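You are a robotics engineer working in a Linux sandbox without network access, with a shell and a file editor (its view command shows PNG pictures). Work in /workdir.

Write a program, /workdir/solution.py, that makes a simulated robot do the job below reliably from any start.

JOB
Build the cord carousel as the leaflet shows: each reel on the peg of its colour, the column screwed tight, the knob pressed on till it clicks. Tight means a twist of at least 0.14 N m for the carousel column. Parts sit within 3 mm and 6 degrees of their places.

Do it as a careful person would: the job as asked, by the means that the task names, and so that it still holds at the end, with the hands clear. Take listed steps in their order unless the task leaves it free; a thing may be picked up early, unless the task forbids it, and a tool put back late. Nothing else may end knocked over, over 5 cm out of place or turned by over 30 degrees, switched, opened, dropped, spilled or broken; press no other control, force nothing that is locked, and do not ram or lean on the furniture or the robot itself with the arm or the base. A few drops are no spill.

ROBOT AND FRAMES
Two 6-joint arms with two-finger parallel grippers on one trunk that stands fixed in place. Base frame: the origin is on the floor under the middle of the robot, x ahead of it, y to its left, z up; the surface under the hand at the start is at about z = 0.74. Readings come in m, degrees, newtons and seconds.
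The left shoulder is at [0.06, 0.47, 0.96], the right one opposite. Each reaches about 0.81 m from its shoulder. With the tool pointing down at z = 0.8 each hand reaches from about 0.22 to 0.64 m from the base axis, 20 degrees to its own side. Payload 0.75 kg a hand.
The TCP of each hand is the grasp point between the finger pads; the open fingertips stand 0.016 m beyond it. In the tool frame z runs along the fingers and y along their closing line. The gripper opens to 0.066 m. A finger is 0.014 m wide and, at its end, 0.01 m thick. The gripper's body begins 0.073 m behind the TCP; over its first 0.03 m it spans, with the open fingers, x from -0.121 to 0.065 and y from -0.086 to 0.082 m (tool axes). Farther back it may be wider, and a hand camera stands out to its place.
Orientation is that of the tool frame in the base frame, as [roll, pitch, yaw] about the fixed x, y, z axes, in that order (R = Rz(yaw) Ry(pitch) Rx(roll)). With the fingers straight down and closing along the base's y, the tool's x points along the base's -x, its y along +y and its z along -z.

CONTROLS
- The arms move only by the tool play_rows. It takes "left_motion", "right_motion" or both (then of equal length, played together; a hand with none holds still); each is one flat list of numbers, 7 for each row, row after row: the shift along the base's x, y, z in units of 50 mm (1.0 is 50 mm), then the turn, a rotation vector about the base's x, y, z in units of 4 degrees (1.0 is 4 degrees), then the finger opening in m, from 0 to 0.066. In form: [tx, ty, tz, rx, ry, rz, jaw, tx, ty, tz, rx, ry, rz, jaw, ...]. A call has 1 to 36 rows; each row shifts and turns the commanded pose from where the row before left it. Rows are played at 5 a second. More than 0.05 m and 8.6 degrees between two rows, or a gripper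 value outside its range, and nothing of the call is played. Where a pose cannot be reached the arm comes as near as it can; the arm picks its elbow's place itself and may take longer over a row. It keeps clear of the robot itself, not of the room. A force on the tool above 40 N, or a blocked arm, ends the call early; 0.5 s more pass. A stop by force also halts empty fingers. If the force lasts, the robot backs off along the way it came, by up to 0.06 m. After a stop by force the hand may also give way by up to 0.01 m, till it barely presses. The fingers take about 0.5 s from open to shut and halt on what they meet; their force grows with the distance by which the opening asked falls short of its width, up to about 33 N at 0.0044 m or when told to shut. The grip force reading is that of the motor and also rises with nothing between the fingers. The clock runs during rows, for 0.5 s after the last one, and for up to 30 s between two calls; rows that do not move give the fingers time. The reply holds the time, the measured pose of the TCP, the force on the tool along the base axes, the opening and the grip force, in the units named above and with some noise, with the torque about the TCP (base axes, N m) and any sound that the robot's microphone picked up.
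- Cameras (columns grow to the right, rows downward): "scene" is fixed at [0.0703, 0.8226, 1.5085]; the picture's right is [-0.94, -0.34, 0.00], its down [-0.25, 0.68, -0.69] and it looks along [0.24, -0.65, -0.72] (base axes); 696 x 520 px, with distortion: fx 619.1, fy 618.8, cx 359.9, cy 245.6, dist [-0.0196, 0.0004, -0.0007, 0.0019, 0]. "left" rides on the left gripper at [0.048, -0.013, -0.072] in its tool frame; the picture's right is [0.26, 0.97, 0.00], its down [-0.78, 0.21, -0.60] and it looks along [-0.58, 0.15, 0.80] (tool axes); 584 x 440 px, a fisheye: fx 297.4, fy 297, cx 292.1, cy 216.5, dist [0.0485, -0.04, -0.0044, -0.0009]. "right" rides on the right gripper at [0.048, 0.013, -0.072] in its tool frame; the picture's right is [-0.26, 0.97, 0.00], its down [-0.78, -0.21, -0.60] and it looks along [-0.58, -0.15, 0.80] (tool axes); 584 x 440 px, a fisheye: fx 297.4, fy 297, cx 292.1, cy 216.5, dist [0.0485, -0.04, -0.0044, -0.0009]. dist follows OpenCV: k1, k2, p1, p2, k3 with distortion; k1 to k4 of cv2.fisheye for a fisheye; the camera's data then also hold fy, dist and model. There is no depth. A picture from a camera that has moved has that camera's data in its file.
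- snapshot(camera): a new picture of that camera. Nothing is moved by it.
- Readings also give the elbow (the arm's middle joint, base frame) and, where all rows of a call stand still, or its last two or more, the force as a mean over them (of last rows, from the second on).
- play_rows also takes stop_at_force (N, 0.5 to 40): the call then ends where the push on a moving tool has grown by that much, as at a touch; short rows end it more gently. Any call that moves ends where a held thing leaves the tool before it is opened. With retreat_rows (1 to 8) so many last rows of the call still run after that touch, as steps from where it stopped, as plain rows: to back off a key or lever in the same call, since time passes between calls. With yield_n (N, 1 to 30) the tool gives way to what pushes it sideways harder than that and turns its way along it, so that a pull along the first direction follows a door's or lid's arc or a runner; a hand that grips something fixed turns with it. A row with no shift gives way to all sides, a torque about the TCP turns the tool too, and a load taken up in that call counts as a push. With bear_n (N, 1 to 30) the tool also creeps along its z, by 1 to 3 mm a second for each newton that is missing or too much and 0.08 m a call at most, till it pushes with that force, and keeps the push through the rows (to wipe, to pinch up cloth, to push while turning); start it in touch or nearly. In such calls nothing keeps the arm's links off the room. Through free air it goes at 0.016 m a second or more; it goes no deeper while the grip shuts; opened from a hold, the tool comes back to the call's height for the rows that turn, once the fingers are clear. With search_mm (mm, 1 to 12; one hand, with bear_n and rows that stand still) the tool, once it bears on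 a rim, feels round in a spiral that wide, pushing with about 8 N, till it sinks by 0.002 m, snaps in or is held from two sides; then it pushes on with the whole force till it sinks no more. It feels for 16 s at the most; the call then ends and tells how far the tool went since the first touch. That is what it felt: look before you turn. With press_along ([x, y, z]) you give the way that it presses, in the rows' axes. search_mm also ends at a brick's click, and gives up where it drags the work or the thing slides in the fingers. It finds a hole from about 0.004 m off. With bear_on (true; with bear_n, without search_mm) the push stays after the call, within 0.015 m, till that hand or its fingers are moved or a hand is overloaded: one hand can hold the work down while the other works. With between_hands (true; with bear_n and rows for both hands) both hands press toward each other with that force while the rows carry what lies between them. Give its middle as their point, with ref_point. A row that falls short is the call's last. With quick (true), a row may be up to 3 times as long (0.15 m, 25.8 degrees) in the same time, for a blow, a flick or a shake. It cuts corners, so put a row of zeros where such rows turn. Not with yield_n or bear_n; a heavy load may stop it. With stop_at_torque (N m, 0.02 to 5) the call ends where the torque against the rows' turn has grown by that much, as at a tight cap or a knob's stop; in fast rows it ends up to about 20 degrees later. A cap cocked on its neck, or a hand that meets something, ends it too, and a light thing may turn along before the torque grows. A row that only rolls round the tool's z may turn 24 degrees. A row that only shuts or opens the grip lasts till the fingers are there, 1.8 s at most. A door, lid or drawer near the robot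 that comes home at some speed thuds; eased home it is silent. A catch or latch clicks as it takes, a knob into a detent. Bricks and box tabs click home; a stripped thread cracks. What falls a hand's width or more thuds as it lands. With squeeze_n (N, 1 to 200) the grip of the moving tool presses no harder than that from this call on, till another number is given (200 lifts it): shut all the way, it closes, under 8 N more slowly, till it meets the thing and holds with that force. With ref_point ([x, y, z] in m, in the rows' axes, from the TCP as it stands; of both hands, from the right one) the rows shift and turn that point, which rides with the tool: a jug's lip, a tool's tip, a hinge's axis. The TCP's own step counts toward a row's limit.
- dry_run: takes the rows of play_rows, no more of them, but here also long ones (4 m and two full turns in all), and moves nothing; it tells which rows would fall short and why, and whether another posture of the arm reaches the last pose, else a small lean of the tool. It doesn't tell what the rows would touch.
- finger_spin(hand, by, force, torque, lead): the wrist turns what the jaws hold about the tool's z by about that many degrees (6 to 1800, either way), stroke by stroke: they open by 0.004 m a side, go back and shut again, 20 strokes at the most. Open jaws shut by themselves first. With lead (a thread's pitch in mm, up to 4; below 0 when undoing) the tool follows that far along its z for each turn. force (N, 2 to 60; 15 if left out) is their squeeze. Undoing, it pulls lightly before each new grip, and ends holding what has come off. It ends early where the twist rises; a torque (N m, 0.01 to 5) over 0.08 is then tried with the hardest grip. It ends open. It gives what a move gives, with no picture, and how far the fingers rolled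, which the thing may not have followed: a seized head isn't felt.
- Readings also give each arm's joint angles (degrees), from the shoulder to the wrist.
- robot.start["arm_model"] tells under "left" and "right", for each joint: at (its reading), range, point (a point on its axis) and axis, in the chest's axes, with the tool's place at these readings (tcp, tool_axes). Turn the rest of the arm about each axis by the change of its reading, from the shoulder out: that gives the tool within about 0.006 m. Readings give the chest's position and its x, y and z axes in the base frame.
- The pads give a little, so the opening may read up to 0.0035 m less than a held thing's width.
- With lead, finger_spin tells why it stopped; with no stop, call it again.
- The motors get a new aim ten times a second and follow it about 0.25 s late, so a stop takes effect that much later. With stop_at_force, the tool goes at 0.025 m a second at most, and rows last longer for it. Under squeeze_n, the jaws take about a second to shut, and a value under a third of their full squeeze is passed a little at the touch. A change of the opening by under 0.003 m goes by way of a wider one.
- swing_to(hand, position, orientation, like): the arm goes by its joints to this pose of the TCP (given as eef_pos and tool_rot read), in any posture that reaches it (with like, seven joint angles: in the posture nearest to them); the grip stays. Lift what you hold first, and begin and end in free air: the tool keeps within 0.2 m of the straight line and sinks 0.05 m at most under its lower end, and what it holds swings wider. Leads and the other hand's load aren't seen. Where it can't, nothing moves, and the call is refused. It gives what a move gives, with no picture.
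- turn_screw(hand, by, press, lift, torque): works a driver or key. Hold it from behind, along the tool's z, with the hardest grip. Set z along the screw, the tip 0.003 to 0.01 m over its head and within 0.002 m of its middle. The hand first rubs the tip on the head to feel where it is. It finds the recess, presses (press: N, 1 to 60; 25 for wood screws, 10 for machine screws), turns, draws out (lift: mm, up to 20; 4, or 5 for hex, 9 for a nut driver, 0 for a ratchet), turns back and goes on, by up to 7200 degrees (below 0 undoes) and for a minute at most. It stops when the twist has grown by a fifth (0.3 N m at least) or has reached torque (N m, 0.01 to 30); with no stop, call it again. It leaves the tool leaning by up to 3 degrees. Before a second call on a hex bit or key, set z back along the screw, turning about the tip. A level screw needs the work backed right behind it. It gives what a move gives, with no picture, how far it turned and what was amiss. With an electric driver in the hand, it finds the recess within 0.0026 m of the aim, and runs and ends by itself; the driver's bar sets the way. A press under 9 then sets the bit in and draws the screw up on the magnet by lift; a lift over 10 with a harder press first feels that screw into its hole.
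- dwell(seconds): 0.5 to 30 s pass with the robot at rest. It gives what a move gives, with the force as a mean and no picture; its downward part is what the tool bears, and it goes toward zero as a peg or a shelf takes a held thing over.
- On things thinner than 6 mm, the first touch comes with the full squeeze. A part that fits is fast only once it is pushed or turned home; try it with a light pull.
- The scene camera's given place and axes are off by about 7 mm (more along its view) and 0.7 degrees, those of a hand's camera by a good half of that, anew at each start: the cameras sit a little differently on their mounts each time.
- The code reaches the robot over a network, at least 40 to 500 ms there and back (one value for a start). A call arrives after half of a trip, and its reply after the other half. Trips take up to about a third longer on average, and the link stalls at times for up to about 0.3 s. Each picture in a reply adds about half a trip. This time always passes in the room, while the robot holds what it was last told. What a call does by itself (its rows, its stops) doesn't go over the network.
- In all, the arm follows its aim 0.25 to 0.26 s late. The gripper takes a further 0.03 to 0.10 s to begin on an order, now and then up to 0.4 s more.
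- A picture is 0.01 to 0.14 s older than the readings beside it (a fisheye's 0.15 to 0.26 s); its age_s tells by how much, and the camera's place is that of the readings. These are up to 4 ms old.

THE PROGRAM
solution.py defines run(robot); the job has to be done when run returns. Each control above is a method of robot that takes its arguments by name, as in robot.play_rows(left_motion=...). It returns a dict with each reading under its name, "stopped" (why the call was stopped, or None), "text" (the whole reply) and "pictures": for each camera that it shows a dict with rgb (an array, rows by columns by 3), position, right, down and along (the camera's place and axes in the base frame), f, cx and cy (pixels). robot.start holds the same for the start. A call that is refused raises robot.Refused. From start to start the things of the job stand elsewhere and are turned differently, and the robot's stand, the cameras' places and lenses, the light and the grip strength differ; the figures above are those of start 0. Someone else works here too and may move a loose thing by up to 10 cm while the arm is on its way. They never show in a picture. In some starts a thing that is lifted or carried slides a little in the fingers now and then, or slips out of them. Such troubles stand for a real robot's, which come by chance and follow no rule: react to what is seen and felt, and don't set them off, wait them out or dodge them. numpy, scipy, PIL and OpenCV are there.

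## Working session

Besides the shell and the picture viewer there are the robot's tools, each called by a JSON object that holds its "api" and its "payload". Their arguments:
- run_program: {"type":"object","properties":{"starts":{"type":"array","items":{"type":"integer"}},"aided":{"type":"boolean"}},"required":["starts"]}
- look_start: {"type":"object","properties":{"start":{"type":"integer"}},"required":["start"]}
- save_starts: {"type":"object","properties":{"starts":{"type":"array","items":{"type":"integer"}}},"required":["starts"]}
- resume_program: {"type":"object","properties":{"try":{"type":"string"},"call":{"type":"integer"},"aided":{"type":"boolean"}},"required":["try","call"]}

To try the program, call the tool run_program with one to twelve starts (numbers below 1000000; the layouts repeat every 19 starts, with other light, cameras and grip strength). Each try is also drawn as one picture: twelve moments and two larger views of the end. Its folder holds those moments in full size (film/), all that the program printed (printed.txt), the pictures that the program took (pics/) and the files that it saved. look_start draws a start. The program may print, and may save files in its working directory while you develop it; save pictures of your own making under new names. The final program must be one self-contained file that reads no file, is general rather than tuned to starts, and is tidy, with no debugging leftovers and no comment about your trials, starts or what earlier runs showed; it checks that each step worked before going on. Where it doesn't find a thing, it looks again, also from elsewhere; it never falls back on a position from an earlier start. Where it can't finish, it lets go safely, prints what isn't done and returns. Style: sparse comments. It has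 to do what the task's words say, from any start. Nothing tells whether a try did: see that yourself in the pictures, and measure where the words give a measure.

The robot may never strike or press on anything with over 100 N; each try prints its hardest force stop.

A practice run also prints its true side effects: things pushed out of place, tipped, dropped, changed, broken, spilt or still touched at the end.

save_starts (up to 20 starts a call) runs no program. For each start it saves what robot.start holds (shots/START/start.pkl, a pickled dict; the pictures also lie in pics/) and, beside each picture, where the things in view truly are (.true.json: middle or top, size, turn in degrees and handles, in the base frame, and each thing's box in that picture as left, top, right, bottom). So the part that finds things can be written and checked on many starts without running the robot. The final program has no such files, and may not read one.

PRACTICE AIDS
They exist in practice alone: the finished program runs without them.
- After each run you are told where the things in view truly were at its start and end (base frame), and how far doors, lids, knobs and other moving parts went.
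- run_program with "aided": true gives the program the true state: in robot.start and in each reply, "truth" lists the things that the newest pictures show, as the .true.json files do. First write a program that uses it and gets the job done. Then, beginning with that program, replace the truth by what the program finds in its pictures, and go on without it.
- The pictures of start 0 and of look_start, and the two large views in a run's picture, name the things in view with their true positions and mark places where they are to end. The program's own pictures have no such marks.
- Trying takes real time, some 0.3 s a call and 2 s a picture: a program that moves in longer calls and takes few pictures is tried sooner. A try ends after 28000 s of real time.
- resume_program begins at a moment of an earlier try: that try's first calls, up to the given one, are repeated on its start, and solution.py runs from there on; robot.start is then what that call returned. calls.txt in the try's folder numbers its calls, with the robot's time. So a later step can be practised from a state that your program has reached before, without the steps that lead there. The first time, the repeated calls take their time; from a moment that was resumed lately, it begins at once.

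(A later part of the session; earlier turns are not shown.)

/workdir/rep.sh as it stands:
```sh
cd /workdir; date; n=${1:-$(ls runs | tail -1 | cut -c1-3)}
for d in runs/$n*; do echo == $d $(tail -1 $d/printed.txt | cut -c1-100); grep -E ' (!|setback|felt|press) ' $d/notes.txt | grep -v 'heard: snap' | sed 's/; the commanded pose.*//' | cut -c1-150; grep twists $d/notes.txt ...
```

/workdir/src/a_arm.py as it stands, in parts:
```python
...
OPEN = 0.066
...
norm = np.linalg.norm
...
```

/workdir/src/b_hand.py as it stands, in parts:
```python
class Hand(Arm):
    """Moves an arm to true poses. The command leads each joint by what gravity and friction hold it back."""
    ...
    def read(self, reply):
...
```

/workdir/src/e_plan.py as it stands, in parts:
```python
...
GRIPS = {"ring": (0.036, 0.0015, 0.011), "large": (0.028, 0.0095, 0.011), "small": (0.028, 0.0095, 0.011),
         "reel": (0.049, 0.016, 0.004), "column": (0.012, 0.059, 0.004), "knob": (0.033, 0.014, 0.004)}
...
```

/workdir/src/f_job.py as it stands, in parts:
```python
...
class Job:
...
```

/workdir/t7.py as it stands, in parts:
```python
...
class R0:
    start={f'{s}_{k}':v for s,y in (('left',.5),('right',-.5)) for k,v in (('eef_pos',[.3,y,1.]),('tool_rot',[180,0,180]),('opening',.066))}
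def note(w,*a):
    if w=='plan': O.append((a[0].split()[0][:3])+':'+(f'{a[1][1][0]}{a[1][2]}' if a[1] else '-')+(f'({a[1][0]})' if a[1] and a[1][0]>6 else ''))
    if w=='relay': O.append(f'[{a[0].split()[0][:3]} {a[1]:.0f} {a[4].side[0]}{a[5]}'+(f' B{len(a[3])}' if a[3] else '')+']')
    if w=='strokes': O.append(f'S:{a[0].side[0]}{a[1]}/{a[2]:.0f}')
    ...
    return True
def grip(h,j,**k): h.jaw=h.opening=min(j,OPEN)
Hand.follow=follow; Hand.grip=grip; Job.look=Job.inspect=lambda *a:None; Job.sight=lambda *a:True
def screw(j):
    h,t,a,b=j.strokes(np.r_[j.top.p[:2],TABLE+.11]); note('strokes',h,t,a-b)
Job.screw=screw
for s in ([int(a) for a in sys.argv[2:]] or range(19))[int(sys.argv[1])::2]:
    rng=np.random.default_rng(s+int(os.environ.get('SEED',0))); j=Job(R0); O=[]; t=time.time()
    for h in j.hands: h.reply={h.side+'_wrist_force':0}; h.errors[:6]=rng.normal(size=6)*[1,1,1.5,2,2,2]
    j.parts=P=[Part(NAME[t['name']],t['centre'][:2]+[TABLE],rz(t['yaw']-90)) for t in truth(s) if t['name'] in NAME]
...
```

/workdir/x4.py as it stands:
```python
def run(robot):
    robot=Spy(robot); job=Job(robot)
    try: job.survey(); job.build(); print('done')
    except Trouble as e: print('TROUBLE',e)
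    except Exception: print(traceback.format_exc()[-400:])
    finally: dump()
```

```bash
cd /workdir; export OMP_NUM_THREADS=1; python - <<'E'
s=open('t7.py').read()
s=s.replace("def grip(h,j,**k): h.jaw=h.opening=min(j,OPEN)","""def grip(h,j,**k):
    h.jaw=h.opening=min(j,OPEN); h.heard='snap'
    if j==0:
        q=min([p for p in J[0].parts if not p.fitted],key=lambda p:norm((p.p-h.p)[:2])); h.opening=GRIPS[q.kind][0]-.0015
J=[0]; Hand.resync=lambda h:setattr(h,'heard','snap')""")
s=s.replace("j=Job(R0);","J[0]=j=Job(R0);").replace("{h.side+'_wrist_force':0}","{h.side+'_wrist_force':[0,0,0]}")
s=s.replace("def note(w,*a):\n","def note(w,*a):\n    if w=='setback': O.append('SETBACK '+a[0])\n")
open('t7.py','w').write(s)
E
cat off.py; (timeout 550 python t7.py 0 > o0.txt 2>&1 &  timeout 550 python t7.py 1 > o1.txt 2>&1; wait); cat o0.txt o1.txt
```

```text
import pickle,glob,sys,time,os
for f in sorted(glob.glob('src/*.py')): exec(compile(open(f).read(),f,'exec'))
from mont import mont,plot
np.set_printoptions(precision=2,suppress=True,linewidth=200)
NAME={'carousel foot':'foot','thrust ring':'ring','large turntable':'large','small turntable':'small','satin cord reel':'reel','carousel column':'column','carousel knob':'knob'}
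def log(run):
    L=pickle.load(open(f'runs/{run}/log.pkl','rb'))
    for e in L:
        if isinstance(e[2],dict):
            for p in (e[2].get('pictures') or {}).values(): p['rgb']=cv2.imdecode(p['rgb'],1)
    return L
def load(run,n=22):
    L=log(run)
    class R: start=L[0][2]
    H={s:Hand(R,s) for s in ('left','right')}; V=[]; T={}
    for name,k,r in L:
        if not isinstance(r,dict): continue
        for t in r.get('truth',[]): T[(t['name'],tuple(t['centre']))]=t
        if name=='snapshot':
            V.append(View(H[k['camera']],r['pictures'][k['camera']]))
            if len(V)==n: break
        elif 'left_opening' in r:
            for h in H.values(): h.read(r)
    return list(H.values()),V,[Part(NAME[t['name']],t['centre'][:2]+[t['foot_top_z'][0]],rz(t['yaw']-90)) for t in T.values() if t["name"] in NAME]
def draw(v,parts,scene=None,sc=1):
    im=cv2.resize(v.image[:,:,::-1].astype(np.uint8),None,fx=sc,fy=sc,interpolation=cv2.INTER_CUBIC)
    for u in v.outline(parts,scene or parts)[1]: cv2.circle(im,tuple(np.round(((u+.5)*sc-.5)*16).astype(int)),8*sc,(0,255,0),-1,cv2.LINE_AA,4)
    cv2.drawContours(im,cv2.findContours(cv2.resize(v.clear.astype(np.uint8),None,fx=sc,fy=sc),1,1)[0],-1,(255,0,255))
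    return im
RUNS=sorted(os.path.basename(f) for f in glob.glob('runs/00[67]*'))
def loadcal(run):
    H,V,T=load(run); E,S,F=pickle.load(open(f'runs/{run}/cal.pkl','rb'))
    for h,e in zip(H,E): h.errors=e
    for v,f in zip(V,F): v.fix=f; v.place(); v.mask()
    return H,V,[Part(*s) for s in S]
0 28 rin:l0 lar:l0 red:l16 ora:l0 yel:l0 pin:l0 whi:- [whi 0 r0] whi:l0 [blu 1 l0] col:l0 S:l0/280 S:l0/280 S:l0/280 S:l0/280 S:l0/280 S:l0/280 S:l0/280 S:l0/280 S:l0/280 S:l0/280 S:l0/280 S:l0/280 S:l0/280 S:l0/280 S:l0/280 S:l0/280 S:l0/280 S:l0/280 S:l0/280 S:l0/280 TROUBLE too many setbacks
2 35 rin:l0 lar:l0 red:r30(6.6) ora:r0 yel:l16 pin:l-10 whi:l0 [blu 1 r0] col:r0 S:l0/280 S:l0/280 S:l0/280 S:l0/280 S:l0/280 S:l0/280 S:l0/280 S:l0/280 S:l0/280 S:l0/280 S:l0/280 S:l0/280 S:l0/280 S:l0/280 S:l0/280 S:l0/280 S:l0/280 S:l0/280 S:l0/280 S:l0/280 TROUBLE too many setbacks
4 24 rin:l0 lar:l0 red:l0 ora:l0 yel:l8 pin:l0 whi:l0 [col 1 l0] col:l0 S:l0/280 S:l0/280 S:l0/280 S:l0/280 S:l0/280 S:l0/280 S:l0/280 S:l0/280 S:l0/280 S:l0/280 S:l0/280 S:l0/280 S:l0/280 S:l0/280 S:l0/280 S:l0/280 S:l0/280 S:l0/280 S:l0/280 S:l0/280 TROUBLE too many setbacks
6 27 rin:l23 lar:l0 red:l0 ora:r23 yel:l0 pin:r0 whi:r23 [col 3 l23] col:l0 S:l0/280 S:l0/280 S:l0/280 S:l0/280 S:l0/280 S:l0/280 S:l0/280 S:l0/280 S:l0/280 S:l0/280 S:l0/280 S:l0/280 S:l0/280 S:l0/280 S:l0/280 S:l0/280 S:l0/280 S:l0/280 S:l0/280 S:l0/280 TROUBLE too many setbacks
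8 22 rin:l16 [bla 2 l-20] lar:l0 red:l8 ora:l-10 yel:l0 pin:r0 whi:l-20 col:r48(13.1) S:l0/280 S:l0/280 S:l0/280 S:l0/280 S:l0/280 S:l0/280 S:l0/280 S:l0/280 S:l0/280 S:l0/280 S:l0/280 S:l0/280 S:l0/280 S:l0/280 S:l0/280 S:l0/280 S:l0/280 S:l0/280 S:l0/280 S:l0/280 TROUBLE too many setbacks
10 22 rin:r16 lar:l0 red:r8 ora:l-10 yel:- [col 0 l0] yel:l23 pin:r0 whi:r0 col:l0 S:l0/280 S:l0/280 S:l0/280 S:l0/280 S:l0/280 S:l0/280 S:l0/280 S:l0/280 S:l0/280 S:l0/280 S:l0/280 S:l0/280 S:l0/280 S:l0/280 S:l0/280 S:l0/280 S:l0/280 S:l0/280 S:l0/280 S:l0/280 TROUBLE too many setbacks
12 24 rin:l16 lar:l0 red:l0 ora:l-10 yel:- [yel 1 r0] yel:l8 pin:l0 whi:l0 col:l16 S:l0/280 S:l0/280 S:l0/280 S:l0/280 S:l0/280 S:l0/280 S:l0/280 S:l0/280 S:l0/280 S:l0/280 S:l0/280 S:l0/280 S:l0/280 S:l0/280 S:l0/280 S:l0/280 S:l0/280 S:l0/280 S:l0/280 S:l0/280 TROUBLE too many setbacks
14 23 rin:l0 lar:l8 red:l8 ora:l0 yel:l0 pin:l0 whi:r30 [col 2 l16] col:l0 S:l0/280 S:l0/280 S:l0/280 S:l0/280 S:l0/280 S:l0/280 S:l0/280 S:l0/280 S:l0/280 S:l0/280 S:l0/280 S:l0/280 S:l0/280 S:l0/280 S:l0/280 S:l0/280 S:l0/280 S:l0/280 S:l0/280 S:l0/280 TROUBLE too many setbacks
16 19 rin:l0 lar:l0 red:r0 ora:l0 yel:r8 pin:l-10 whi:l8 col:r0 S:l0/280 S:l0/280 S:l0/280 S:l0/280 S:l0/280 S:l0/280 S:l0/280 S:l0/280 S:l0/280 S:l0/280 S:l0/280 S:l0/280 S:l0/280 S:l0/280 S:l0/280 S:l0/280 S:l0/280 S:l0/280 S:l0/280 S:l0/280 TROUBLE too many setbacks
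18 27 rin:l8 lar:l0 red:l-10 ora:r0 yel:l-10 pin:l0 whi:l0 [tea 1 l-10] [col 2 l8] col:l0 S:l0/280 S:l0/280 S:l0/280 S:l0/280 S:l0/280 S:l0/280 S:l0/280 S:l0/280 S:l0/280 S:l0/280 S:l0/280 S:l0/280 S:l0/280 S:l0/280 S:l0/280 S:l0/280 S:l0/280 S:l0/280 S:l0/280 S:l0/280 TROUBLE too many setbacks
1 17 rin:l0 lar:l0 red:r16 ora:r8 yel:l8 pin:l0 whi:l0 col:r42(10.1) S:l0/280 S:l0/280 S:l0/280 S:l0/280 S:l0/280 S:l0/280 S:l0/280 S:l0/280 S:l0/280 S:l0/280 S:l0/280 S:l0/280 S:l0/280 S:l0/280 S:l0/280 S:l0/280 S:l0/280 S:l0/280 S:l0/280 S:l0/280 TROUBLE too many setbacks
3 20 rin:l8 lar:l0 red:l16 ora:l0 yel:l0 pin:l0 whi:l16 [gre 0 l0] col:l0 S:l0/280 S:l0/280 S:l0/280 S:l0/280 S:l0/280 S:l0/280 S:l0/280 S:l0/280 S:l0/280 S:l0/280 S:l0/280 S:l0/280 S:l0/280 S:l0/280 S:l0/280 S:l0/280 S:l0/280 S:l0/280 S:l0/280 S:l0/280 TROUBLE too many setbacks
5 39 rin:l0 lar:l0 red:l0 ora:l0 yel:r16 pin:r8 whi:l0 [gre 0 l0] [col 4 l23] col:l0 S:l0/280 S:l0/280 S:l0/280 S:l0/280 S:l0/280 S:l0/280 S:l0/280 S:l0/280 S:l0/280 S:l0/280 S:l0/280 S:l0/280 S:l0/280 S:l0/280 S:l0/280 S:l0/280 S:l0/280 S:l0/280 S:l0/280 S:l0/280 TROUBLE too many setbacks
7 25 rin:l42(13.7) lar:l0 red:l-10 ora:l0 yel:l0 pin:l16 whi:l0 col:l23 S:l0/280 S:l0/280 S:l0/280 S:l0/280 S:l0/280 S:l0/280 S:l0/280 S:l0/280 S:l0/280 S:l0/280 S:l0/280 S:l0/280 S:l0/280 S:l0/280 S:l0/280 S:l0/280 S:l0/280 S:l0/280 S:l0/280 S:l0/280 TROUBLE too many setbacks
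9 22 rin:l8 [kno 8 l36] lar:l8 red:l8 ora:r23 yel:l8 pin:r30(6.4) whi:l0 col:r30 S:l0/280 S:l0/280 S:l0/280 S:l0/280 S:l0/280 S:l0/280 S:l0/280 S:l0/280 S:l0/280 S:l0/280 S:l0/280 S:l0/280 S:l0/280 S:l0/280 S:l0/280 S:l0/280 S:l0/280 S:l0/280 S:l0/280 S:l0/280 TROUBLE too many setbacks
11 19 rin:l0 lar:l0 red:l0 ora:l0 yel:l0 pin:l0 whi:l0 col:l16 S:l0/280 S:l0/280 S:l0/280 S:l0/280 S:l0/280 S:l0/280 S:l0/280 S:l0/280 S:l0/280 S:l0/280 S:l0/280 S:l0/280 S:l0/280 S:l0/280 S:l0/280 S:l0/280 S:l0/280 S:l0/280 S:l0/280 S:l0/280 TROUBLE too many setbacks
13 17 rin:l30 lar:l8 red:l16 ora:r0 yel:l8 pin:r8 whi:r0 col:r0 S:r0/280 S:r0/280 S:r0/280 S:r0/280 S:r0/280 S:r0/280 S:r0/280 S:r0/280 S:r0/280 S:r0/280 S:r0/280 S:r0/280 S:r0/280 S:r0/280 S:r0/280 S:r0/280 S:r0/280 S:r0/280 S:r0/280 S:r0/280 TROUBLE too many setbacks
15 26 rin:l8 [bla 0 l0] lar:l0 red:l36(8.4) ora:l0 yel:l0 pin:l16 whi:l0 col:l0 S:l0/280 S:l0/280 S:l0/280 S:l0/280 S:l0/280 S:l0/280 S:l0/280 S:l0/280 S:l0/280 S:l0/280 S:l0/280 S:l0/280 S:l0/280 S:l0/280 S:l0/280 S:l0/280 S:l0/280 S:l0/280 S:l0/280 S:l0/280 TROUBLE too many setbacks
17 21 rin:l42(10.7) lar:l16 red:l0 ora:r8 yel:l30(9.0) pin:l16 whi:r30(6.3) col:l16 S:l23/100 S:l23/100 S:l23/100 S:l23/100 S:l23/100 S:l23/100 S:l23/100 S:l23/100 S:l23/100 S:l23/100 S:l23/100 S:l23/100 S:l23/100 S:l23/100 S:l23/100 S:l23/100 S:l23/100 S:l23/100 S:l23/100 S:l23/100 TROUBLE too many setbacks
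```

```bash
cd /workdir; export OMP_NUM_THREADS=1; sed -i "s/note('strokes',h,t,a-b)$/note('strokes',h,t,a-b); return True/" t7.py; (timeout 550 python t7.py 0 > o0.txt 2>&1 &  timeout 550 python t7.py 1 > o1.txt 2>&1; wait); cat o0.txt o1.txt | sed 's/^\([0-9]* [0-9]*\) .* S:/\1 S:/'
```

```text
0 40 S:l0/280 sma:r30 gre:l0 tea:l0 blu:l0 pur:l8 bla:l16 kno:l23
2 28 S:l0/280 sma:r0 gre:l0 tea:r0 blu:r0 pur:r-20 bla:l16 kno:l16
4 22 S:l0/280 sma:r8 gre:r0 tea:r16 blu:l0 pur:r16 bla:r8 kno:l23
6 24 S:l0/280 sma:r16 gre:l8 tea:l16 blu:l8 pur:r30 bla:r16 kno:l0
8 26 S:l0/280 sma:r16 gre:r0 tea:r8 blu:r23 pur:r30 bla:l0 kno:l23
10 27 S:l0/280 sma:r16 gre:l23 tea:l-10 blu:l0 pur:l0 bla:r-10 kno:r16
12 25 S:l0/280 sma:l23 gre:l0 tea:r23 blu:l0 pur:l0 bla:l0 kno:l0
14 35 S:l0/280 sma:- [sma 15 r30 B1] [pur 8 r0] sma:- [sma 11 r30] sma:l16 gre:l23 tea:l0 blu:l0 pur:r36(6.8) bla:r42(9.6) kno:l23
16 18 S:l0/280 sma:r0 gre:l8 tea:l0 blu:r0 pur:r0 bla:r8 kno:r23
18 28 S:l0/280 sma:r23 gre:r30 tea:l0 blu:r8 pur:r30 bla:l0 kno:l16
1 21 S:l0/280 sma:r30 gre:r16 tea:r23 blu:l0 pur:r42(10.1) [pur 0 r0] pur:l0 bla:l0 kno:l23
3 25 S:l0/280 sma:- [sma 4 r16] sma:l8 gre:l0 tea:l0 blu:r48(12.0) [blu 0 r0] blu:l8 pur:r36(7.0) bla:l0 kno:l30
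5 35 S:l0/280 sma:r30 gre:l0 tea:l0 blu:l16 pur:r36(6.8) bla:l-10 kno:l42(10.2)
7 25 S:l0/280 sma:r42(9.7) gre:l-10 tea:l0 blu:l16 pur:r48(16.5) [pur 0 r0] pur:l0 bla:l0 kno:l30
9 33 S:l0/280 sma:r23 gre:r23 tea:l8 blu:r23 pur:- [pur 4 r0] pur:l23 bla:l0 kno:l8
11 28 S:l0/280 sma:r36(7.0) gre:- [gre 0 r0] gre:l0 tea:l23 blu:r23 pur:l0 bla:l23 kno:l-10
13 20 S:r0/280 sma:r0 gre:l0 tea:l8 blu:l23 pur:r8 bla:r23 kno:l16
15 37 S:l0/280 sma:r42(11.7) gre:l16 tea:- [tea 3 r23] tea:l8 blu:l0 pur:l0 bla:l0 kno:l30(6.9)
17 24 S:l23/100 sma:r23 gre:r16 tea:l30 blu:r42(9.0) pur:r23 bla:l16 kno:l16
```

```bash
cd /workdir; cat src/*.py dev.py x4.py > solution.py; ls runs | tail -5; df -h /workdir | tail -1
```

```text
013_start0
013_start1
013_start3
014_start0
015_start1
/dev/vda        252G  2.4G   79G   3% /
```

{"api": "run_program", "payload": {"starts": [4,6,13,15,16,17,18,14], "aided": true}}

```text
start 4: the program ran to its end; ended at 900 s after 475 calls; force stops 0; side effects: none; picture: runs/016_start4/film.png
truly, at the start (base frame, m): carousel foot middle [0.362, 0.034, 0.775], turned -89.0 degrees; thrust ring middle [0.495, 0.132, 0.745], turned 168.0 degrees; large turntable middle [0.485, 0.27, 0.757], turned -94.0 degrees; satin cord reel middle [0.271, -0.141, 0.763], turned 82.0 degrees; satin cord reel middle [0.265, 0.484, 0.763], turned -25.0 degrees; satin cord reel middle [0.269, 0.379, 0.763], turned -24.0 degrees; satin cord reel middle [0.441, -0.339, 0.763], turned -59.0 degrees; satin cord reel middle [0.343, 0.225, 0.763], turned 89.0 degrees; small turntable middle [0.503, -0.171, 0.757], turned -12.0 degrees; satin cord reel middle [0.247, 0.192, 0.763], turned 5.0 degrees; satin cord reel middle [0.467, 0.422, 0.763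], turned 155.0 degrees; satin cord reel middle [0.347, -0.219, 0.763], turned -4.0 degrees; satin cord reel middle [0.261, 0.267, 0.763], turned 19.0 degrees; satin cord reel middle [0.343, -0.323, 0.763], turned 38.0 degrees; carousel column middle [0.241, 0.113, 0.787], turned 148.0 degrees; carousel knob middle [0.576, 0.082, 0.761], turned -44.0 degrees
truly, at the end (base frame, m): carousel foot middle [0.362, 0.034, 0.775], turned -89.0 degrees; large turntable middle [0.362, 0.034, 0.789], turned -129.0 degrees; satin cord reel middle [0.313, 0.073, 0.803], turned 86.0 degrees; satin cord reel middle [0.309, 0.0, 0.803], turned -94.0 degrees; satin cord reel middle [0.378, -0.026, 0.803], turned -118.0 degrees; satin cord reel middle [0.424, 0.03, 0.803], turned -1.0 degrees; small turntable middle [0.362, 0.034, 0.87], turned 21.0 degrees; satin cord reel middle [0.384, -0.025, 0.884], turned 82.0 degrees; satin cord reel middle [0.425, 0.037, 0.884], turned 114.0 degrees; satin cord reel middle [0.379, 0.094, 0.884], turned 89.0 degrees; satin cord reel middle [0.31, 0.068, 0.884], turned 31.0 degrees; satin cord reel middle [0.313, -0.006, 0.884], turned 49.0 degrees; carousel knob middle [0.362, 0.034, 0.899], turned -64.0 degrees
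done

start 6: the program ran to its end; ended at 686 s after 345 calls; force stops 0; side effects: none; picture: runs/016_start6/film.png
truly, at the start (base frame, m): carousel foot middle [0.41, 0.05, 0.775], turned -90.0 degrees; thrust ring middle [0.636, 0.139, 0.745], turned 32.0 degrees; large turntable middle [0.569, 0.371, 0.757], turned -174.0 degrees; satin cord reel middle [0.391, -0.111, 0.763], turned -145.0 degrees; satin cord reel middle [0.403, 0.221, 0.763], turned -127.0 degrees; satin cord reel middle [0.289, 0.342, 0.763], turned 19.0 degrees; satin cord reel middle [0.379, -0.264, 0.763], turned 39.0 degrees; satin cord reel middle [0.263, 0.01, 0.763], turned -153.0 degrees; small turntable middle [0.571, -0.193, 0.757], turned -51.0 degrees; satin cord reel middle [0.312, 0.185, 0.763], turned 28.0 degrees; satin cord reel middle [0.402, 0.379, 0.763], turned -19.0 degrees; satin cord reel middle [0.262, -0.258, 0.763], turned 51.0 degrees; satin cord reel middle [0.303, 0.439, 0.763], turned -59.0 degrees; satin cord reel middle [0.37, -0.363, 0.763], turned 95.0 degrees; carousel column middle [0.547, 0.041, 0.787], turned -153.0 degrees; carousel knob middle [0.491, 0.202, 0.761], turned -138.0 degrees
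truly, at the end (base frame, m): carousel foot middle [0.409, 0.046, 0.775], turned -91.0 degrees; large turntable middle [0.409, 0.046, 0.789], turned 148.0 degrees; satin cord reel middle [0.442, 0.099, 0.803], turned -104.0 degrees; satin cord reel middle [0.369, 0.094, 0.803], turned -142.0 degrees; satin cord reel middle [0.351, 0.022, 0.803], turned -9.0 degrees; satin cord reel middle [0.414, -0.017, 0.803], turned 69.0 degrees; satin cord reel middle [0.47, 0.031, 0.803], turned -122.0 degrees; small turntable middle [0.571, -0.193, 0.757], turned -51.0 degrees; satin cord reel middle [0.312, 0.185, 0.763], turned 28.0 degrees; satin cord reel middle [0.402, 0.379, 0.763], turned -19.0 degrees; satin cord reel middle [0.262, -0.258, 0.763], turned 51.0 degrees; satin cord reel middle [0.303, 0.439, 0.763], turned -59.0 degrees; satin cord reel middle [0.37, -0.363, 0.763], turned 95.0 degrees; carousel column middle [0.409, 0.046, 0.844], turned 114.0 degrees; carousel knob middle [0.491, 0.202, 0.761], turned -138.0 degrees; carousel leaflet middle [0.812, 0.043, 0.873], turned -90.0 degrees
TROUBLE the column does not get tight

start 13: the program ran to its end; ended at 1040 s after 535 calls; force stops 0; side effects: none; picture: runs/016_start13/film.png
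truly, at the start (base frame, m): carousel foot middle [0.378, -0.025, 0.775], turned -98.0 degrees; thrust ring middle [0.562, 0.032, 0.745], turned -63.0 degrees; large turntable middle [0.591, 0.21, 0.757], turned -5.0 degrees; satin cord reel middle [0.587, -0.099, 0.763], turned 67.0 degrees; satin cord reel middle [0.311, 0.168, 0.763], turned -35.0 degrees; satin cord reel middle [0.512, 0.39, 0.763], turned -17.0 degrees; satin cord reel middle [0.39, -0.398, 0.763], turned 16.0 degrees; satin cord reel middle [0.423, 0.205, 0.763], turned 10.0 degrees; small turntable middle [0.556, -0.349, 0.757], turned 176.0 degrees; satin cord reel middle [0.311, -0.165, 0.763], turned 36.0 degrees; satin cord reel middle [0.373, 0.306, 0.763], turned -36.0 degrees; satin cord reel middle [0.409, -0.286, 0.763], turned -10.0 degrees; satin cord reel middle [0.428, 0.433, 0.763], turned 43.0 degrees; satin cord reel middle [0.295, -0.344, 0.763], turned -131.0 degrees; carousel column middle [0.39, -0.152, 0.787], turned -175.0 degrees; carousel knob middle [0.412, 0.126, 0.761], turned 15.0 degrees
truly, at the end (base frame, m): carousel foot middle [0.377, -0.023, 0.775], turned -100.0 degrees; large turntable middle [0.377, -0.023, 0.789], turned -34.0 degrees; satin cord reel middle [0.341, -0.075, 0.803], turned 88.0 degrees; satin cord reel middle [0.416, -0.074, 0.803], turned 21.0 degrees; satin cord reel middle [0.437, -0.002, 0.803], turned -58.0 degrees; satin cord reel middle [0.376, 0.039, 0.803], turned 50.0 degrees; satin cord reel middle [0.317, -0.006, 0.803], turned -50.0 degrees; small turntable middle [0.377, -0.023, 0.87], turned -164.0 degrees; satin cord reel middle [0.314, -0.021, 0.884], turned -88.0 degrees; satin cord reel middle [0.355, -0.082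, 0.884], turned -28.0 degrees; carousel knob middle [0.412, 0.126, 0.761], turned 15.0 degrees
TROUBLE the black reel is not to be found

start 15: the program ran to its end; ended at 850 s after 488 calls; force stops 0; side effects: none; picture: runs/016_start15/film.png
truly, at the start (base frame, m): carousel foot middle [0.41, 0.15, 0.775], turned -90.0 degrees; thrust ring middle [0.524, 0.104, 0.745], turned -94.0 degrees; large turntable middle [0.503, 0.377, 0.757], turned -92.0 degrees; satin cord reel middle [0.293, -0.092, 0.763], turned -151.0 degrees; satin cord reel middle [0.336, 0.292, 0.763], turned -164.0 degrees; satin cord reel middle [0.294, 0.54, 0.763], turned -173.0 degrees; satin cord reel middle [0.375, -0.146, 0.763], turned 174.0 degrees; satin cord reel middle [0.287, 0.154, 0.763], turned -160.0 degrees; small turntable middle [0.562, -0.152, 0.757], turned -3.0 degrees; satin cord reel middle [0.409, 0.019, 0.763], turned -3.0 degrees; satin cord reel middle [0.41, 0.563, 0.763], turned -169.0 degrees; satin cord reel middle [0.485, 0.008, 0.763], turned -8.0 degrees; satin cord reel middle [0.331, 0.438, 0.763], turned -37.0 degrees; satin cord reel middle [0.29, 0.002, 0.763], turned -176.0 degrees; carousel column middle [0.539, 0.212, 0.787], turned 180.0 degrees; carousel knob middle [0.599, 0.068, 0.761], turned 5.0 degrees
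truly, at the end (base frame, m): carousel foot middle [0.409, 0.151, 0.775], turned -90.0 degrees; large turntable middle [0.408, 0.151, 0.789], turned -125.0 degrees; satin cord reel middle [0.356, 0.187, 0.803], turned -129.0 degrees; satin cord reel middle [0.358, 0.114, 0.803], turned 177.0 degrees; satin cord reel middle [0.427, 0.21, 0.803], turned -140.0 degrees; small turntable middle [0.408, 0.151, 0.87], turned 77.0 degrees; satin cord reel middle [0.469, 0.138, 0.884], turned 23.0 degrees; satin cord reel middle [0.44, 0.204, 0.884], turned 141.0 degrees; satin cord reel middle [0.367, 0.198, 0.884], turned -9.0 degrees; satin cord reel middle [0.351, 0.126, 0.884], turned -80.0 degrees; satin cord reel middle [0.415, 0.089, 0.884], turned 165.0 degrees; carousel knob middle [0.409, 0.151, 0.899], turned 12.0 degrees
done

start 16: the program ran to its end; ended at 669 s after 346 calls; force stops 0; side effects: cc column is still touched; picture: runs/016_start16/film.png
truly, at the start (base frame, m): carousel foot middle [0.373, -0.004, 0.775], turned 179.0 degrees; thrust ring middle [0.353, 0.186, 0.745], turned 94.0 degrees; large turntable middle [0.522, 0.241, 0.757], turned 88.0 degrees; satin cord reel middle [0.334, -0.15, 0.763], turned -85.0 degrees; satin cord reel middle [0.271, 0.148, 0.763], turned -75.0 degrees; satin cord reel middle [0.22, 0.374, 0.763], turned 23.0 degrees; satin cord reel middle [0.259, -0.419, 0.763], turned -124.0 degrees; satin cord reel middle [0.325, 0.42, 0.763], turned -11.0 degrees; small turntable middle [0.581, -0.272, 0.757], turned 93.0 degrees; satin cord reel middle [0.265, -0.137, 0.763], turned -85.0 degrees; satin cord reel middle [0.361, 0.315, 0.763], turned 131.0 degrees; satin cord reel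 middle [0.317, -0.308, 0.763], turned -130.0 degrees; satin cord reel middle [0.283, 0.247, 0.763], turned -92.0 degrees; satin cord reel middle [0.414, -0.347, 0.763], turned -25.0 degrees; carousel column middle [0.247, -0.029, 0.787], turned -150.0 degrees; carousel knob middle [0.515, -0.077, 0.761], turned 10.0 degrees
truly, at the end (base frame, m): carousel foot middle [0.361, -0.007, 0.775], turned 169.0 degrees; large turntable middle [0.361, -0.007, 0.789], turned 43.0 degrees; satin cord reel middle [0.404, -0.053, 0.803], turned -82.0 degrees; satin cord reel middle [0.419, 0.02, 0.803], turned -128.0 degrees; satin cord reel middle [0.354, 0.056, 0.803], turned 14.0 degrees; satin cord reel middle [0.3, 0.004, 0.803], turned -76.0 degrees; satin cord reel middle [0.33, -0.063, 0.803], turned -125.0 degrees; small turntable middle [0.581, -0.272, 0.757], turned 93.0 degrees; satin cord reel middle [0.265, -0.137, 0.763], turned -85.0 degrees; satin cord reel middle [0.361, 0.315, 0.763], turned 131.0 degrees; satin cord reel middle [0.317, -0.308, 0.763], turned -130.0 degrees; satin cord reel middle [0.283, 0.247, 0.763], turned -92.0 degrees; satin cord reel middle [0.414, -0.347, 0.763], turned -25.0 degrees; carousel column middle [0.361, -0.007, 0.844], turned -147.0 degrees; carousel knob middle [0.515, -0.077, 0.761], turned 10.0 degrees; carousel leaflet middle [0.771, 0.064, 0.873], turned -87.0 degrees
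TROUBLE the carousel is not where it was

start 17: the program ran to its end; ended at 892 s after 484 calls; force stops 0; side effects: none; picture: runs/016_start17/film.png
truly, at the start (base frame, m): carousel foot middle [0.492, 0.017, 0.775], turned -95.0 degrees; thrust ring middle [0.624, 0.042, 0.745], turned -154.0 degrees; large turntable middle [0.578, 0.241, 0.757], turned -72.0 degrees; satin cord reel middle [0.356, -0.161, 0.763], turned -74.0 degrees; satin cord reel middle [0.348, 0.168, 0.763], turned 88.0 degrees; satin cord reel middle [0.406, 0.357, 0.763], turned 71.0 degrees; satin cord reel middle [0.496, -0.284, 0.763], turned 35.0 degrees; satin cord reel middle [0.365, 0.457, 0.763], turned -107.0 degrees; small turntable middle [0.644, -0.188, 0.757], turned 1.0 degrees; satin cord reel middle [0.356, -0.036, 0.763], turned 133.0 degrees; satin cord reel middle [0.542, 0.449, 0.763], turned 123.0 degrees; satin cord reel middle [0.436, -0.173, 0.763], turned 21.0 degrees; satin cord reel middle [0.367, 0.277, 0.763], turned 32.0 degrees; satin cord reel middle [0.409, -0.253, 0.763], turned -9.0 degrees; carousel column middle [0.326, 0.102, 0.787], turned -159.0 degrees; carousel knob middle [0.412, 0.199, 0.761], turned 29.0 degrees
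truly, at the end (base frame, m): carousel foot middle [0.491, 0.016, 0.775], turned -95.0 degrees; large turntable middle [0.492, 0.017, 0.789], turned -94.0 degrees; satin cord reel middle [0.429, 0.021, 0.803], turned -43.0 degrees; satin cord reel middle [0.468, -0.041, 0.803], turned 128.0 degrees; satin cord reel middle [0.54, -0.023, 0.803], turned 8.0 degrees; satin cord reel middle [0.545, 0.05, 0.803], turned 85.0 degrees; small turntable middle [0.491, 0.017, 0.87], turned 22.0 degrees; satin cord reel middle [0.515, -0.041, 0.884], turned 118.0 degrees; satin cord reel middle [0.542, 0.449, 0.763], turned 123.0 degrees; satin cord reel middle [0.436, -0.173, 0.763], turned 21.0 degrees; satin cord reel middle [0.367, 0.277, 0.763], turned 32.0 degrees; satin cord reel middle [0.409, -0.253, 0.763], turned -9.0 degrees; carousel column middle [0.491, 0.016, 0.844], turned -150.0 degrees; carousel knob middle [0.412, 0.199, 0.761], turned 29.0 degrees
TROUBLE the green reel is not to be found

start 18: the program ran to its end; ended at 1029 s after 494 calls; force stops 0; side effects: none; picture: runs/016_start18/film.png
truly, at the start (base frame, m): carousel foot middle [0.369, 0.09, 0.775], turned -88.0 degrees; thrust ring middle [0.498, 0.112, 0.745], turned -110.0 degrees; large turntable middle [0.488, 0.316, 0.757], turned -79.0 degrees; satin cord reel middle [0.247, -0.067, 0.763], turned 174.0 degrees; satin cord reel middle [0.312, 0.231, 0.763], turned 158.0 degrees; satin cord reel middle [0.251, 0.493, 0.763], turned 71.0 degrees; satin cord reel middle [0.27, -0.323, 0.763], turned -34.0 degrees; satin cord reel middle [0.235, 0.129, 0.763], turned -150.0 degrees; small turntable middle [0.51, -0.129, 0.757], turned -160.0 degrees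; satin cord reel middle [0.331, -0.089, 0.763], turned -178.0 degrees; satin cord reel middle [0.349, 0.516, 0.763], turned -164.0 degrees; satin cord reel middle [0.234, 0.04, 0.763], turned 28.0 degrees; satin cord reel middle [0.307, 0.371, 0.763], turned 10.0 degrees; satin cord reel middle [0.264, -0.232, 0.763], turned -96.0 degrees; carousel column middle [0.493, 0.036, 0.787], turned -107.0 degrees; carousel knob middle [0.597, 0.151, 0.761], turned -53.0 degrees
truly, at the end (base frame, m): carousel foot middle [0.373, 0.089, 0.775], turned -91.0 degrees; large turntable middle [0.373, 0.089, 0.789], turned -115.0 degrees; satin cord reel middle [0.317, 0.116, 0.803], turned 160.0 degrees; small turntable middle [0.373, 0.089, 0.87], turned -138.0 degrees; satin cord reel middle [0.331, 0.136, 0.884], turned -158.0 degrees; satin cord reel middle [0.316, 0.064, 0.884], turned 129.0 degrees; satin cord reel middle [0.379, 0.027, 0.884], turned -9.0 degrees; satin cord reel middle [0.434, 0.076, 0.884], turned -51.0 degrees; satin cord reel middle [0.404, 0.144, 0.884], turned -136.0 degrees; carousel knob middle [0.373, 0.089, 0.899], turned -73.0 degrees
done

start 14: the program ran to its end; ended at 681 s after 304 calls; force stops 0; side effects: cc column is still touched; picture: runs/016_start14/film.png
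truly, at the start (base frame, m): carousel foot middle [0.46, 0.15, 0.775], turned -90.0 degrees; thrust ring middle [0.451, 0.427, 0.745], turned 49.0 degrees; large turntable middle [0.65, 0.421, 0.757], turned 91.0 degrees; satin cord reel middle [0.339, 0.069, 0.763], turned -178.0 degrees; satin cord reel middle [0.356, 0.316, 0.763], turned 79.0 degrees; satin cord reel middle [0.387, 0.516, 0.763], turned -171.0 degrees; satin cord reel middle [0.465, -0.256, 0.763], turned 155.0 degrees; satin cord reel middle [0.454, 0.321, 0.763], turned -171.0 degrees; small turntable middle [0.612, -0.069, 0.757], turned 95.0 degrees; satin cord reel middle [0.35, -0.056, 0.763], turned -171.0 degrees; satin cord reel middle [0.471, 0.565, 0.763], turned -119.0 degrees; satin cord reel middle [0.462, -0.06, 0.763], turned 88.0 degrees; satin cord reel middle [0.364, 0.403, 0.763], turned -170.0 degrees; satin cord reel middle [0.452, -0.172, 0.763], turned 145.0 degrees; carousel column middle [0.6, 0.152, 0.787], turned -141.0 degrees; carousel knob middle [0.572, 0.245, 0.761], turned -6.0 degrees
truly, at the end (base frame, m): carousel foot middle [0.468, 0.097, 0.787], turned -49.0 degrees; large turntable middle [0.467, 0.099, 0.801], turned 102.0 degrees; satin cord reel middle [0.527, 0.115, 0.814], turned -117.0 degrees; satin cord reel middle [0.473, 0.163, 0.802], turned 118.0 degrees; satin cord reel middle [0.409, 0.126, 0.807], turned -170.0 degrees; satin cord reel middle [0.424, 0.056, 0.822], turned -164.0 degrees; satin cord reel middle [0.498, 0.048, 0.827], turned -133.0 degrees; small turntable middle [0.612, -0.069, 0.757], turned 95.0 degrees; satin cord reel middle [0.35, -0.056, 0.763], turned -171.0 degrees; satin cord reel middle [0.471, 0.565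, 0.763], turned -119.0 degrees; satin cord reel middle [0.462, -0.06, 0.763], turned 88.0 degrees; satin cord reel middle [0.364, 0.403, 0.763], turned -170.0 degrees; satin cord reel middle [0.452, -0.172, 0.763], turned 145.0 degrees; carousel column middle [0.465, 0.111, 0.855], turned -128.0 degrees; carousel knob middle [0.572, 0.245, 0.761], turned -6.0 degrees; carousel leaflet middle [0.873, 0.138, 0.873], turned -93.0 degrees
TROUBLE the carousel is not where it was
```

```bash
cd /workdir; bash rep.sh; for s in 6 16 14; do echo == $s; sed -n '/strokes/,$p' runs/016_start$s/notes.txt | cut -c1-170 | head -70; done
```

```text
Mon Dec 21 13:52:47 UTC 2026
== runs/016_start13 TROUBLE the black reel is not to be found
51 116 setback the ring is not where it should be
389 735 felt right [ 1.4  3.  -1.1]
479 899 felt right [13.8 -9.1 -1.2]
482 903 setback the black reel is not where it should be
346 650 twists [40.  39.9 42. ]
== runs/016_start14 TROUBLE the carousel is not where it was
112 256 felt left [ 2.7 -1.6 -2.6]
297 656 twists [16.5 10.6]
== runs/016_start15 done
483 842 felt left [ 0.  -0.5  2.3]
313 553 twists [34.  38.  62.8]
== runs/016_start16 TROUBLE the carousel is not where it was
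94 189 felt left [ 0.6 -1.   0.8]
169 316 felt left [ 8.6  2.4 -2.2]
339 647 twists [35.8 45.8]
== runs/016_start17 TROUBLE the green reel is not to be found
154 294 felt left [ 3.3 -3.2  0.8]
409 718 ! play_rows stopped in row 3 (right hand): it sank and bears again, or is held from two sides
410 719 felt right [2.2 2.7 0.1]
432 767 felt right [ 9.7  4.8 -0.9]
435 770 setback the green reel is not where it should be
391 668 twists [21.6 23.1 13.3 29.  45.7]
== runs/016_start18 done
170 350 felt right [2.5 1.9 1.5]
343 753 ! play_rows stopped in row 3 (right hand): it sank and bears again, or is held from two sides
344 754 felt right [0.1 0.5 1.4]
319 698 twists [21.3 32.1 43.1]
== runs/016_start4 done
149 292 felt left [-0.1 -2.5 -2.3]
358 704 felt left [ 4.1 -4.4 -4. ]
470 890 felt left [0.1 0.8 1.1]
314 606 twists [34.1 37.1 28.1 33.1 27.1 20.1 30.1 33.  49.1]
== runs/016_start6 TROUBLE the column does not get tight
339 663 twists [26.  41.1]
== 6
223 393 strokes left 0 280.0
225 400 sight p76 large turntable [-0.  -0.6  0. ] [0. 0. 0.] (0.75, 709.0)
229 406 shut left 34.6 [-1.1  0.6  0.4] 0.01
231 408 twists [3. 2.]
234 419 ran 0.06 [-0.7  0.2 -0.9] 11.4
238 430 sight p77 large turntable [-0.5  0.2  0. ] [0. 0. 0.] (0.66, 804.0)
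241 434 shut left 34.6 [-0.2 -0.4 -0.2] 0.01
243 436 twists [2.  3.9]
246 447 ran -0.0 [ 0.6 -0.   0.3] 11.0
250 458 sight p78 large turntable [0.2 0.1 0. ] [0.  0.  0.1] (0.62, 815.0)
254 463 shut left 34.4 [-0.3 -2.8  2.1] -0.04
256 465 twists [ 6.8 10.9]
259 476 ran 0.04 [ 0.1  0.  -3.9] 8.6
263 488 sight p79 large turntable [-0.4 -0.2  0. ] [ 0.  0. -0.] (0.64, 783.0)
266 492 shut left 34.6 [-0.1 -0.3 -1.6] -0.03
268 493 twists [6. 8.]
271 504 ran 0.06 [-1.   0.3 -0.8] 11.4
275 515 sight p80 large turntable [-1.   0.6  0. ] [ 0.   0.  -0.8] (0.61, 785.0)
278 519 shut left 34.3 [-0.  -0.8  0.9] -0.0
280 521 twists [1.5 8. ]
283 532 ran -0.01 [ 0.3 -0.2 -0.1] 10.9
287 544 sight p81 large turntable [ 0.1 -0.3  0. ] [0.  0.  0.2] (0.61, 796.0)
289 547 shut left 34.5 [-0.7  0.5  0.4] -0.05
291 548 twists [ 9.2 11.2]
294 559 ran 0.14 [-0.2  0.1 -1.3] 9.1
298 570 sight p82 large turntable [-0.1  0.2  0. ] [ 0.   0.  -0.1] (0.64, 801.0)
300 574 shut left 34.3 [-0.2 -0.2  1.5] 0.02
302 575 twists [24.9 42.1]
305 586 ran 0.38 [-20.1  -6.3  -3.2] 6.7
309 598 sight p83 large turntable [ 0.6 -1.3  0. ] [ 0.  0. -0.] (0.65, 763.0)
313 603 shut left 34.5 [-0.4  1.8 -0.4] -0.07
315 605 twists [24. 42.]
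318 616 ran 0.22 [-11.   -0.3  -4.4] 9.0
322 628 sight p84 large turntable [0.4 0.4 0. ] [ 0.   0.  -0.2] (0.65, 774.0)
324 631 shut left 34.4 [-0.   0.1 -0.9] -0.06
326 633 twists [41.9 56.8]
329 644 ran 0.22 [11.3  1.7  5.2] 8.4
333 656 sight p85 large turntable [-1.8  0.   0. ] [ 0.   0.  -1.9] (0.63, 790.0)
337 661 shut left 34.3 [-0.   0.1 -2.8] 0.0
339 663 twists [26.  41.1]
342 674 ran 0.37 [-17.8  -7.    7.4] 5.3
== 16
255 460 strokes left 0 280.0
259 474 sight p80 large turntable [0.  1.5 0. ] [ 0.   0.  -0.4] (0.77, 702.0)
263 480 shut left 34.4 [ 0.1 -0.7  0.4] -0.05
265 481 twists [13.2  9.2]
268 492 ran 0.05 [ 0.5  0.2 -1.4] 11.2
272 503 sight p81 large turntable [-0.1 -0.2  0. ] [0. 0. 0.] (0.66, 744.0)
276 508 shut left 34.4 [ 0.3 -0.2  1.1] -0.01
278 510 twists [4.1 6.1]
281 520 ran 0.06 [ 0.7  0.2 -0.1] 12.0
285 532 sight p82 large turntable [-0.  -0.3  0. ] [ 0.   0.  -0.1] (0.64, 730.0)
288 535 shut left 34.3 [ 0.1  0.  -0.9] 0.03
290 537 twists [2. 5.]
293 548 ran 0.04 [0.4 0.6 1.7] 9.0
297 559 sight p83 large turntable [-0.7 -0.1  0. ] [ 0.   0.  -0.3] (0.6, 743.0)
300 563 shut left 34.5 [ 0.7  0.4 -1.2] 0.04
302 565 twists [ 1. -4.]
305 575 ran 0.03 [-0.3  1.   1.5] 10.9
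309 587 sight p84 large turntable [-0.6  0.8  0. ] [ 0.   0.  -0.2] (0.59, 728.0)
313 591 shut left 34.2 [0.5 0.9 1.4] 0.02
315 593 twists [ 4.9 -2.1]
318 603 ran 0.02 [-0.5  0.6 -1.9] 11.9
322 615 sight p85 large turntable [0.1 0.1 0. ] [ 0.   0.  -0.2] (0.59, 748.0)
324 617 shut left 34.4 [ 0.4  0.3 -2.6] 0.02
326 619 twists [ 3. -1.]
329 630 ran 0.19 [0.6 0.3 4.4] 8.4
333 641 sight p86 large turntable [0.2 0.2 0. ] [0.  0.  0.2] (0.59, 722.0)
337 645 shut left 34.6 [ 0.2 -0.9  2.3] -0.01
339 647 twists [35.8 45.8]
342 658 ran 0.27 [ 2.9 -6.6  7.7] 8.3
346 669 sight p87 large turntable [-5.  -3.8  0. ] [0.  0.  0.8] (0.18, 754.0)
== 14
230 483 strokes left 0 280.0
232 491 sight p77 large turntable [-0.6 -0.3  0. ] [0. 0. 0.] (0.74, 718.0)
236 499 shut left 34.1 [ 0.9 -0.5 -0.4] -0.05
238 501 twists [ 9.2 12. ]
241 513 ran 0.07 [0.9 0.1 0.2] 11.3
245 525 sight p78 large turntable [-0.1  0.1  0. ] [ 0.   0.  -0.1] (0.6, 778.0)
249 531 shut left 34.6 [ 0.7 -0.1  0.1] 0.09
251 534 twists [-4. -1.]
254 545 ran 0.03 [ 0.5 -0.  -0.7] 11.3
258 557 sight p79 large turntable [-0.1  0.1  0. ] [ 0.   0.  -0.1] (0.58, 775.0)
260 561 shut left 34.4 [ 0.9 -0.1 -0. ] -0.05
262 563 twists [12.1 15.1]
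265 575 ran 0.02 [ 0.2 -0.3 -0.8] 11.5
269 587 sight p80 large turntable [0.2 0.1 0. ] [0.  0.  0.1] (0.56, 752.0)
271 591 shut left 34.3 [0.5 0.6 0. ] 0.02
273 593 twists [2.  1.9]
276 605 ran 0.01 [ 0.1 -0.3 -1.1] 11.7
280 617 sight p81 large turntable [-0.2  0.2  0. ] [0. 0. 0.] (0.56, 755.0)
284 623 shut left 34.4 [0.3 2.  0.1] 0.04
286 626 twists [-2.   3.9]
289 637 ran 0.01 [ 0.2 -0.6 -0.4] 10.4
293 650 sight p82 large turntable [ 0. -0.  0.] [ 0.  0. -0.] (0.54, 783.0)
295 653 shut left 34.4 [ 0.5  0.5 -0.5] -0.04
297 656 twists [16.5 10.6]
300 668 ran 0.23 [ 4.5 -4.3  4.1] 9.2
304 680 sight p83 large turntable [2.  0.3 0. ] [0.  0.  8.4] (0.06, 678.0)
```

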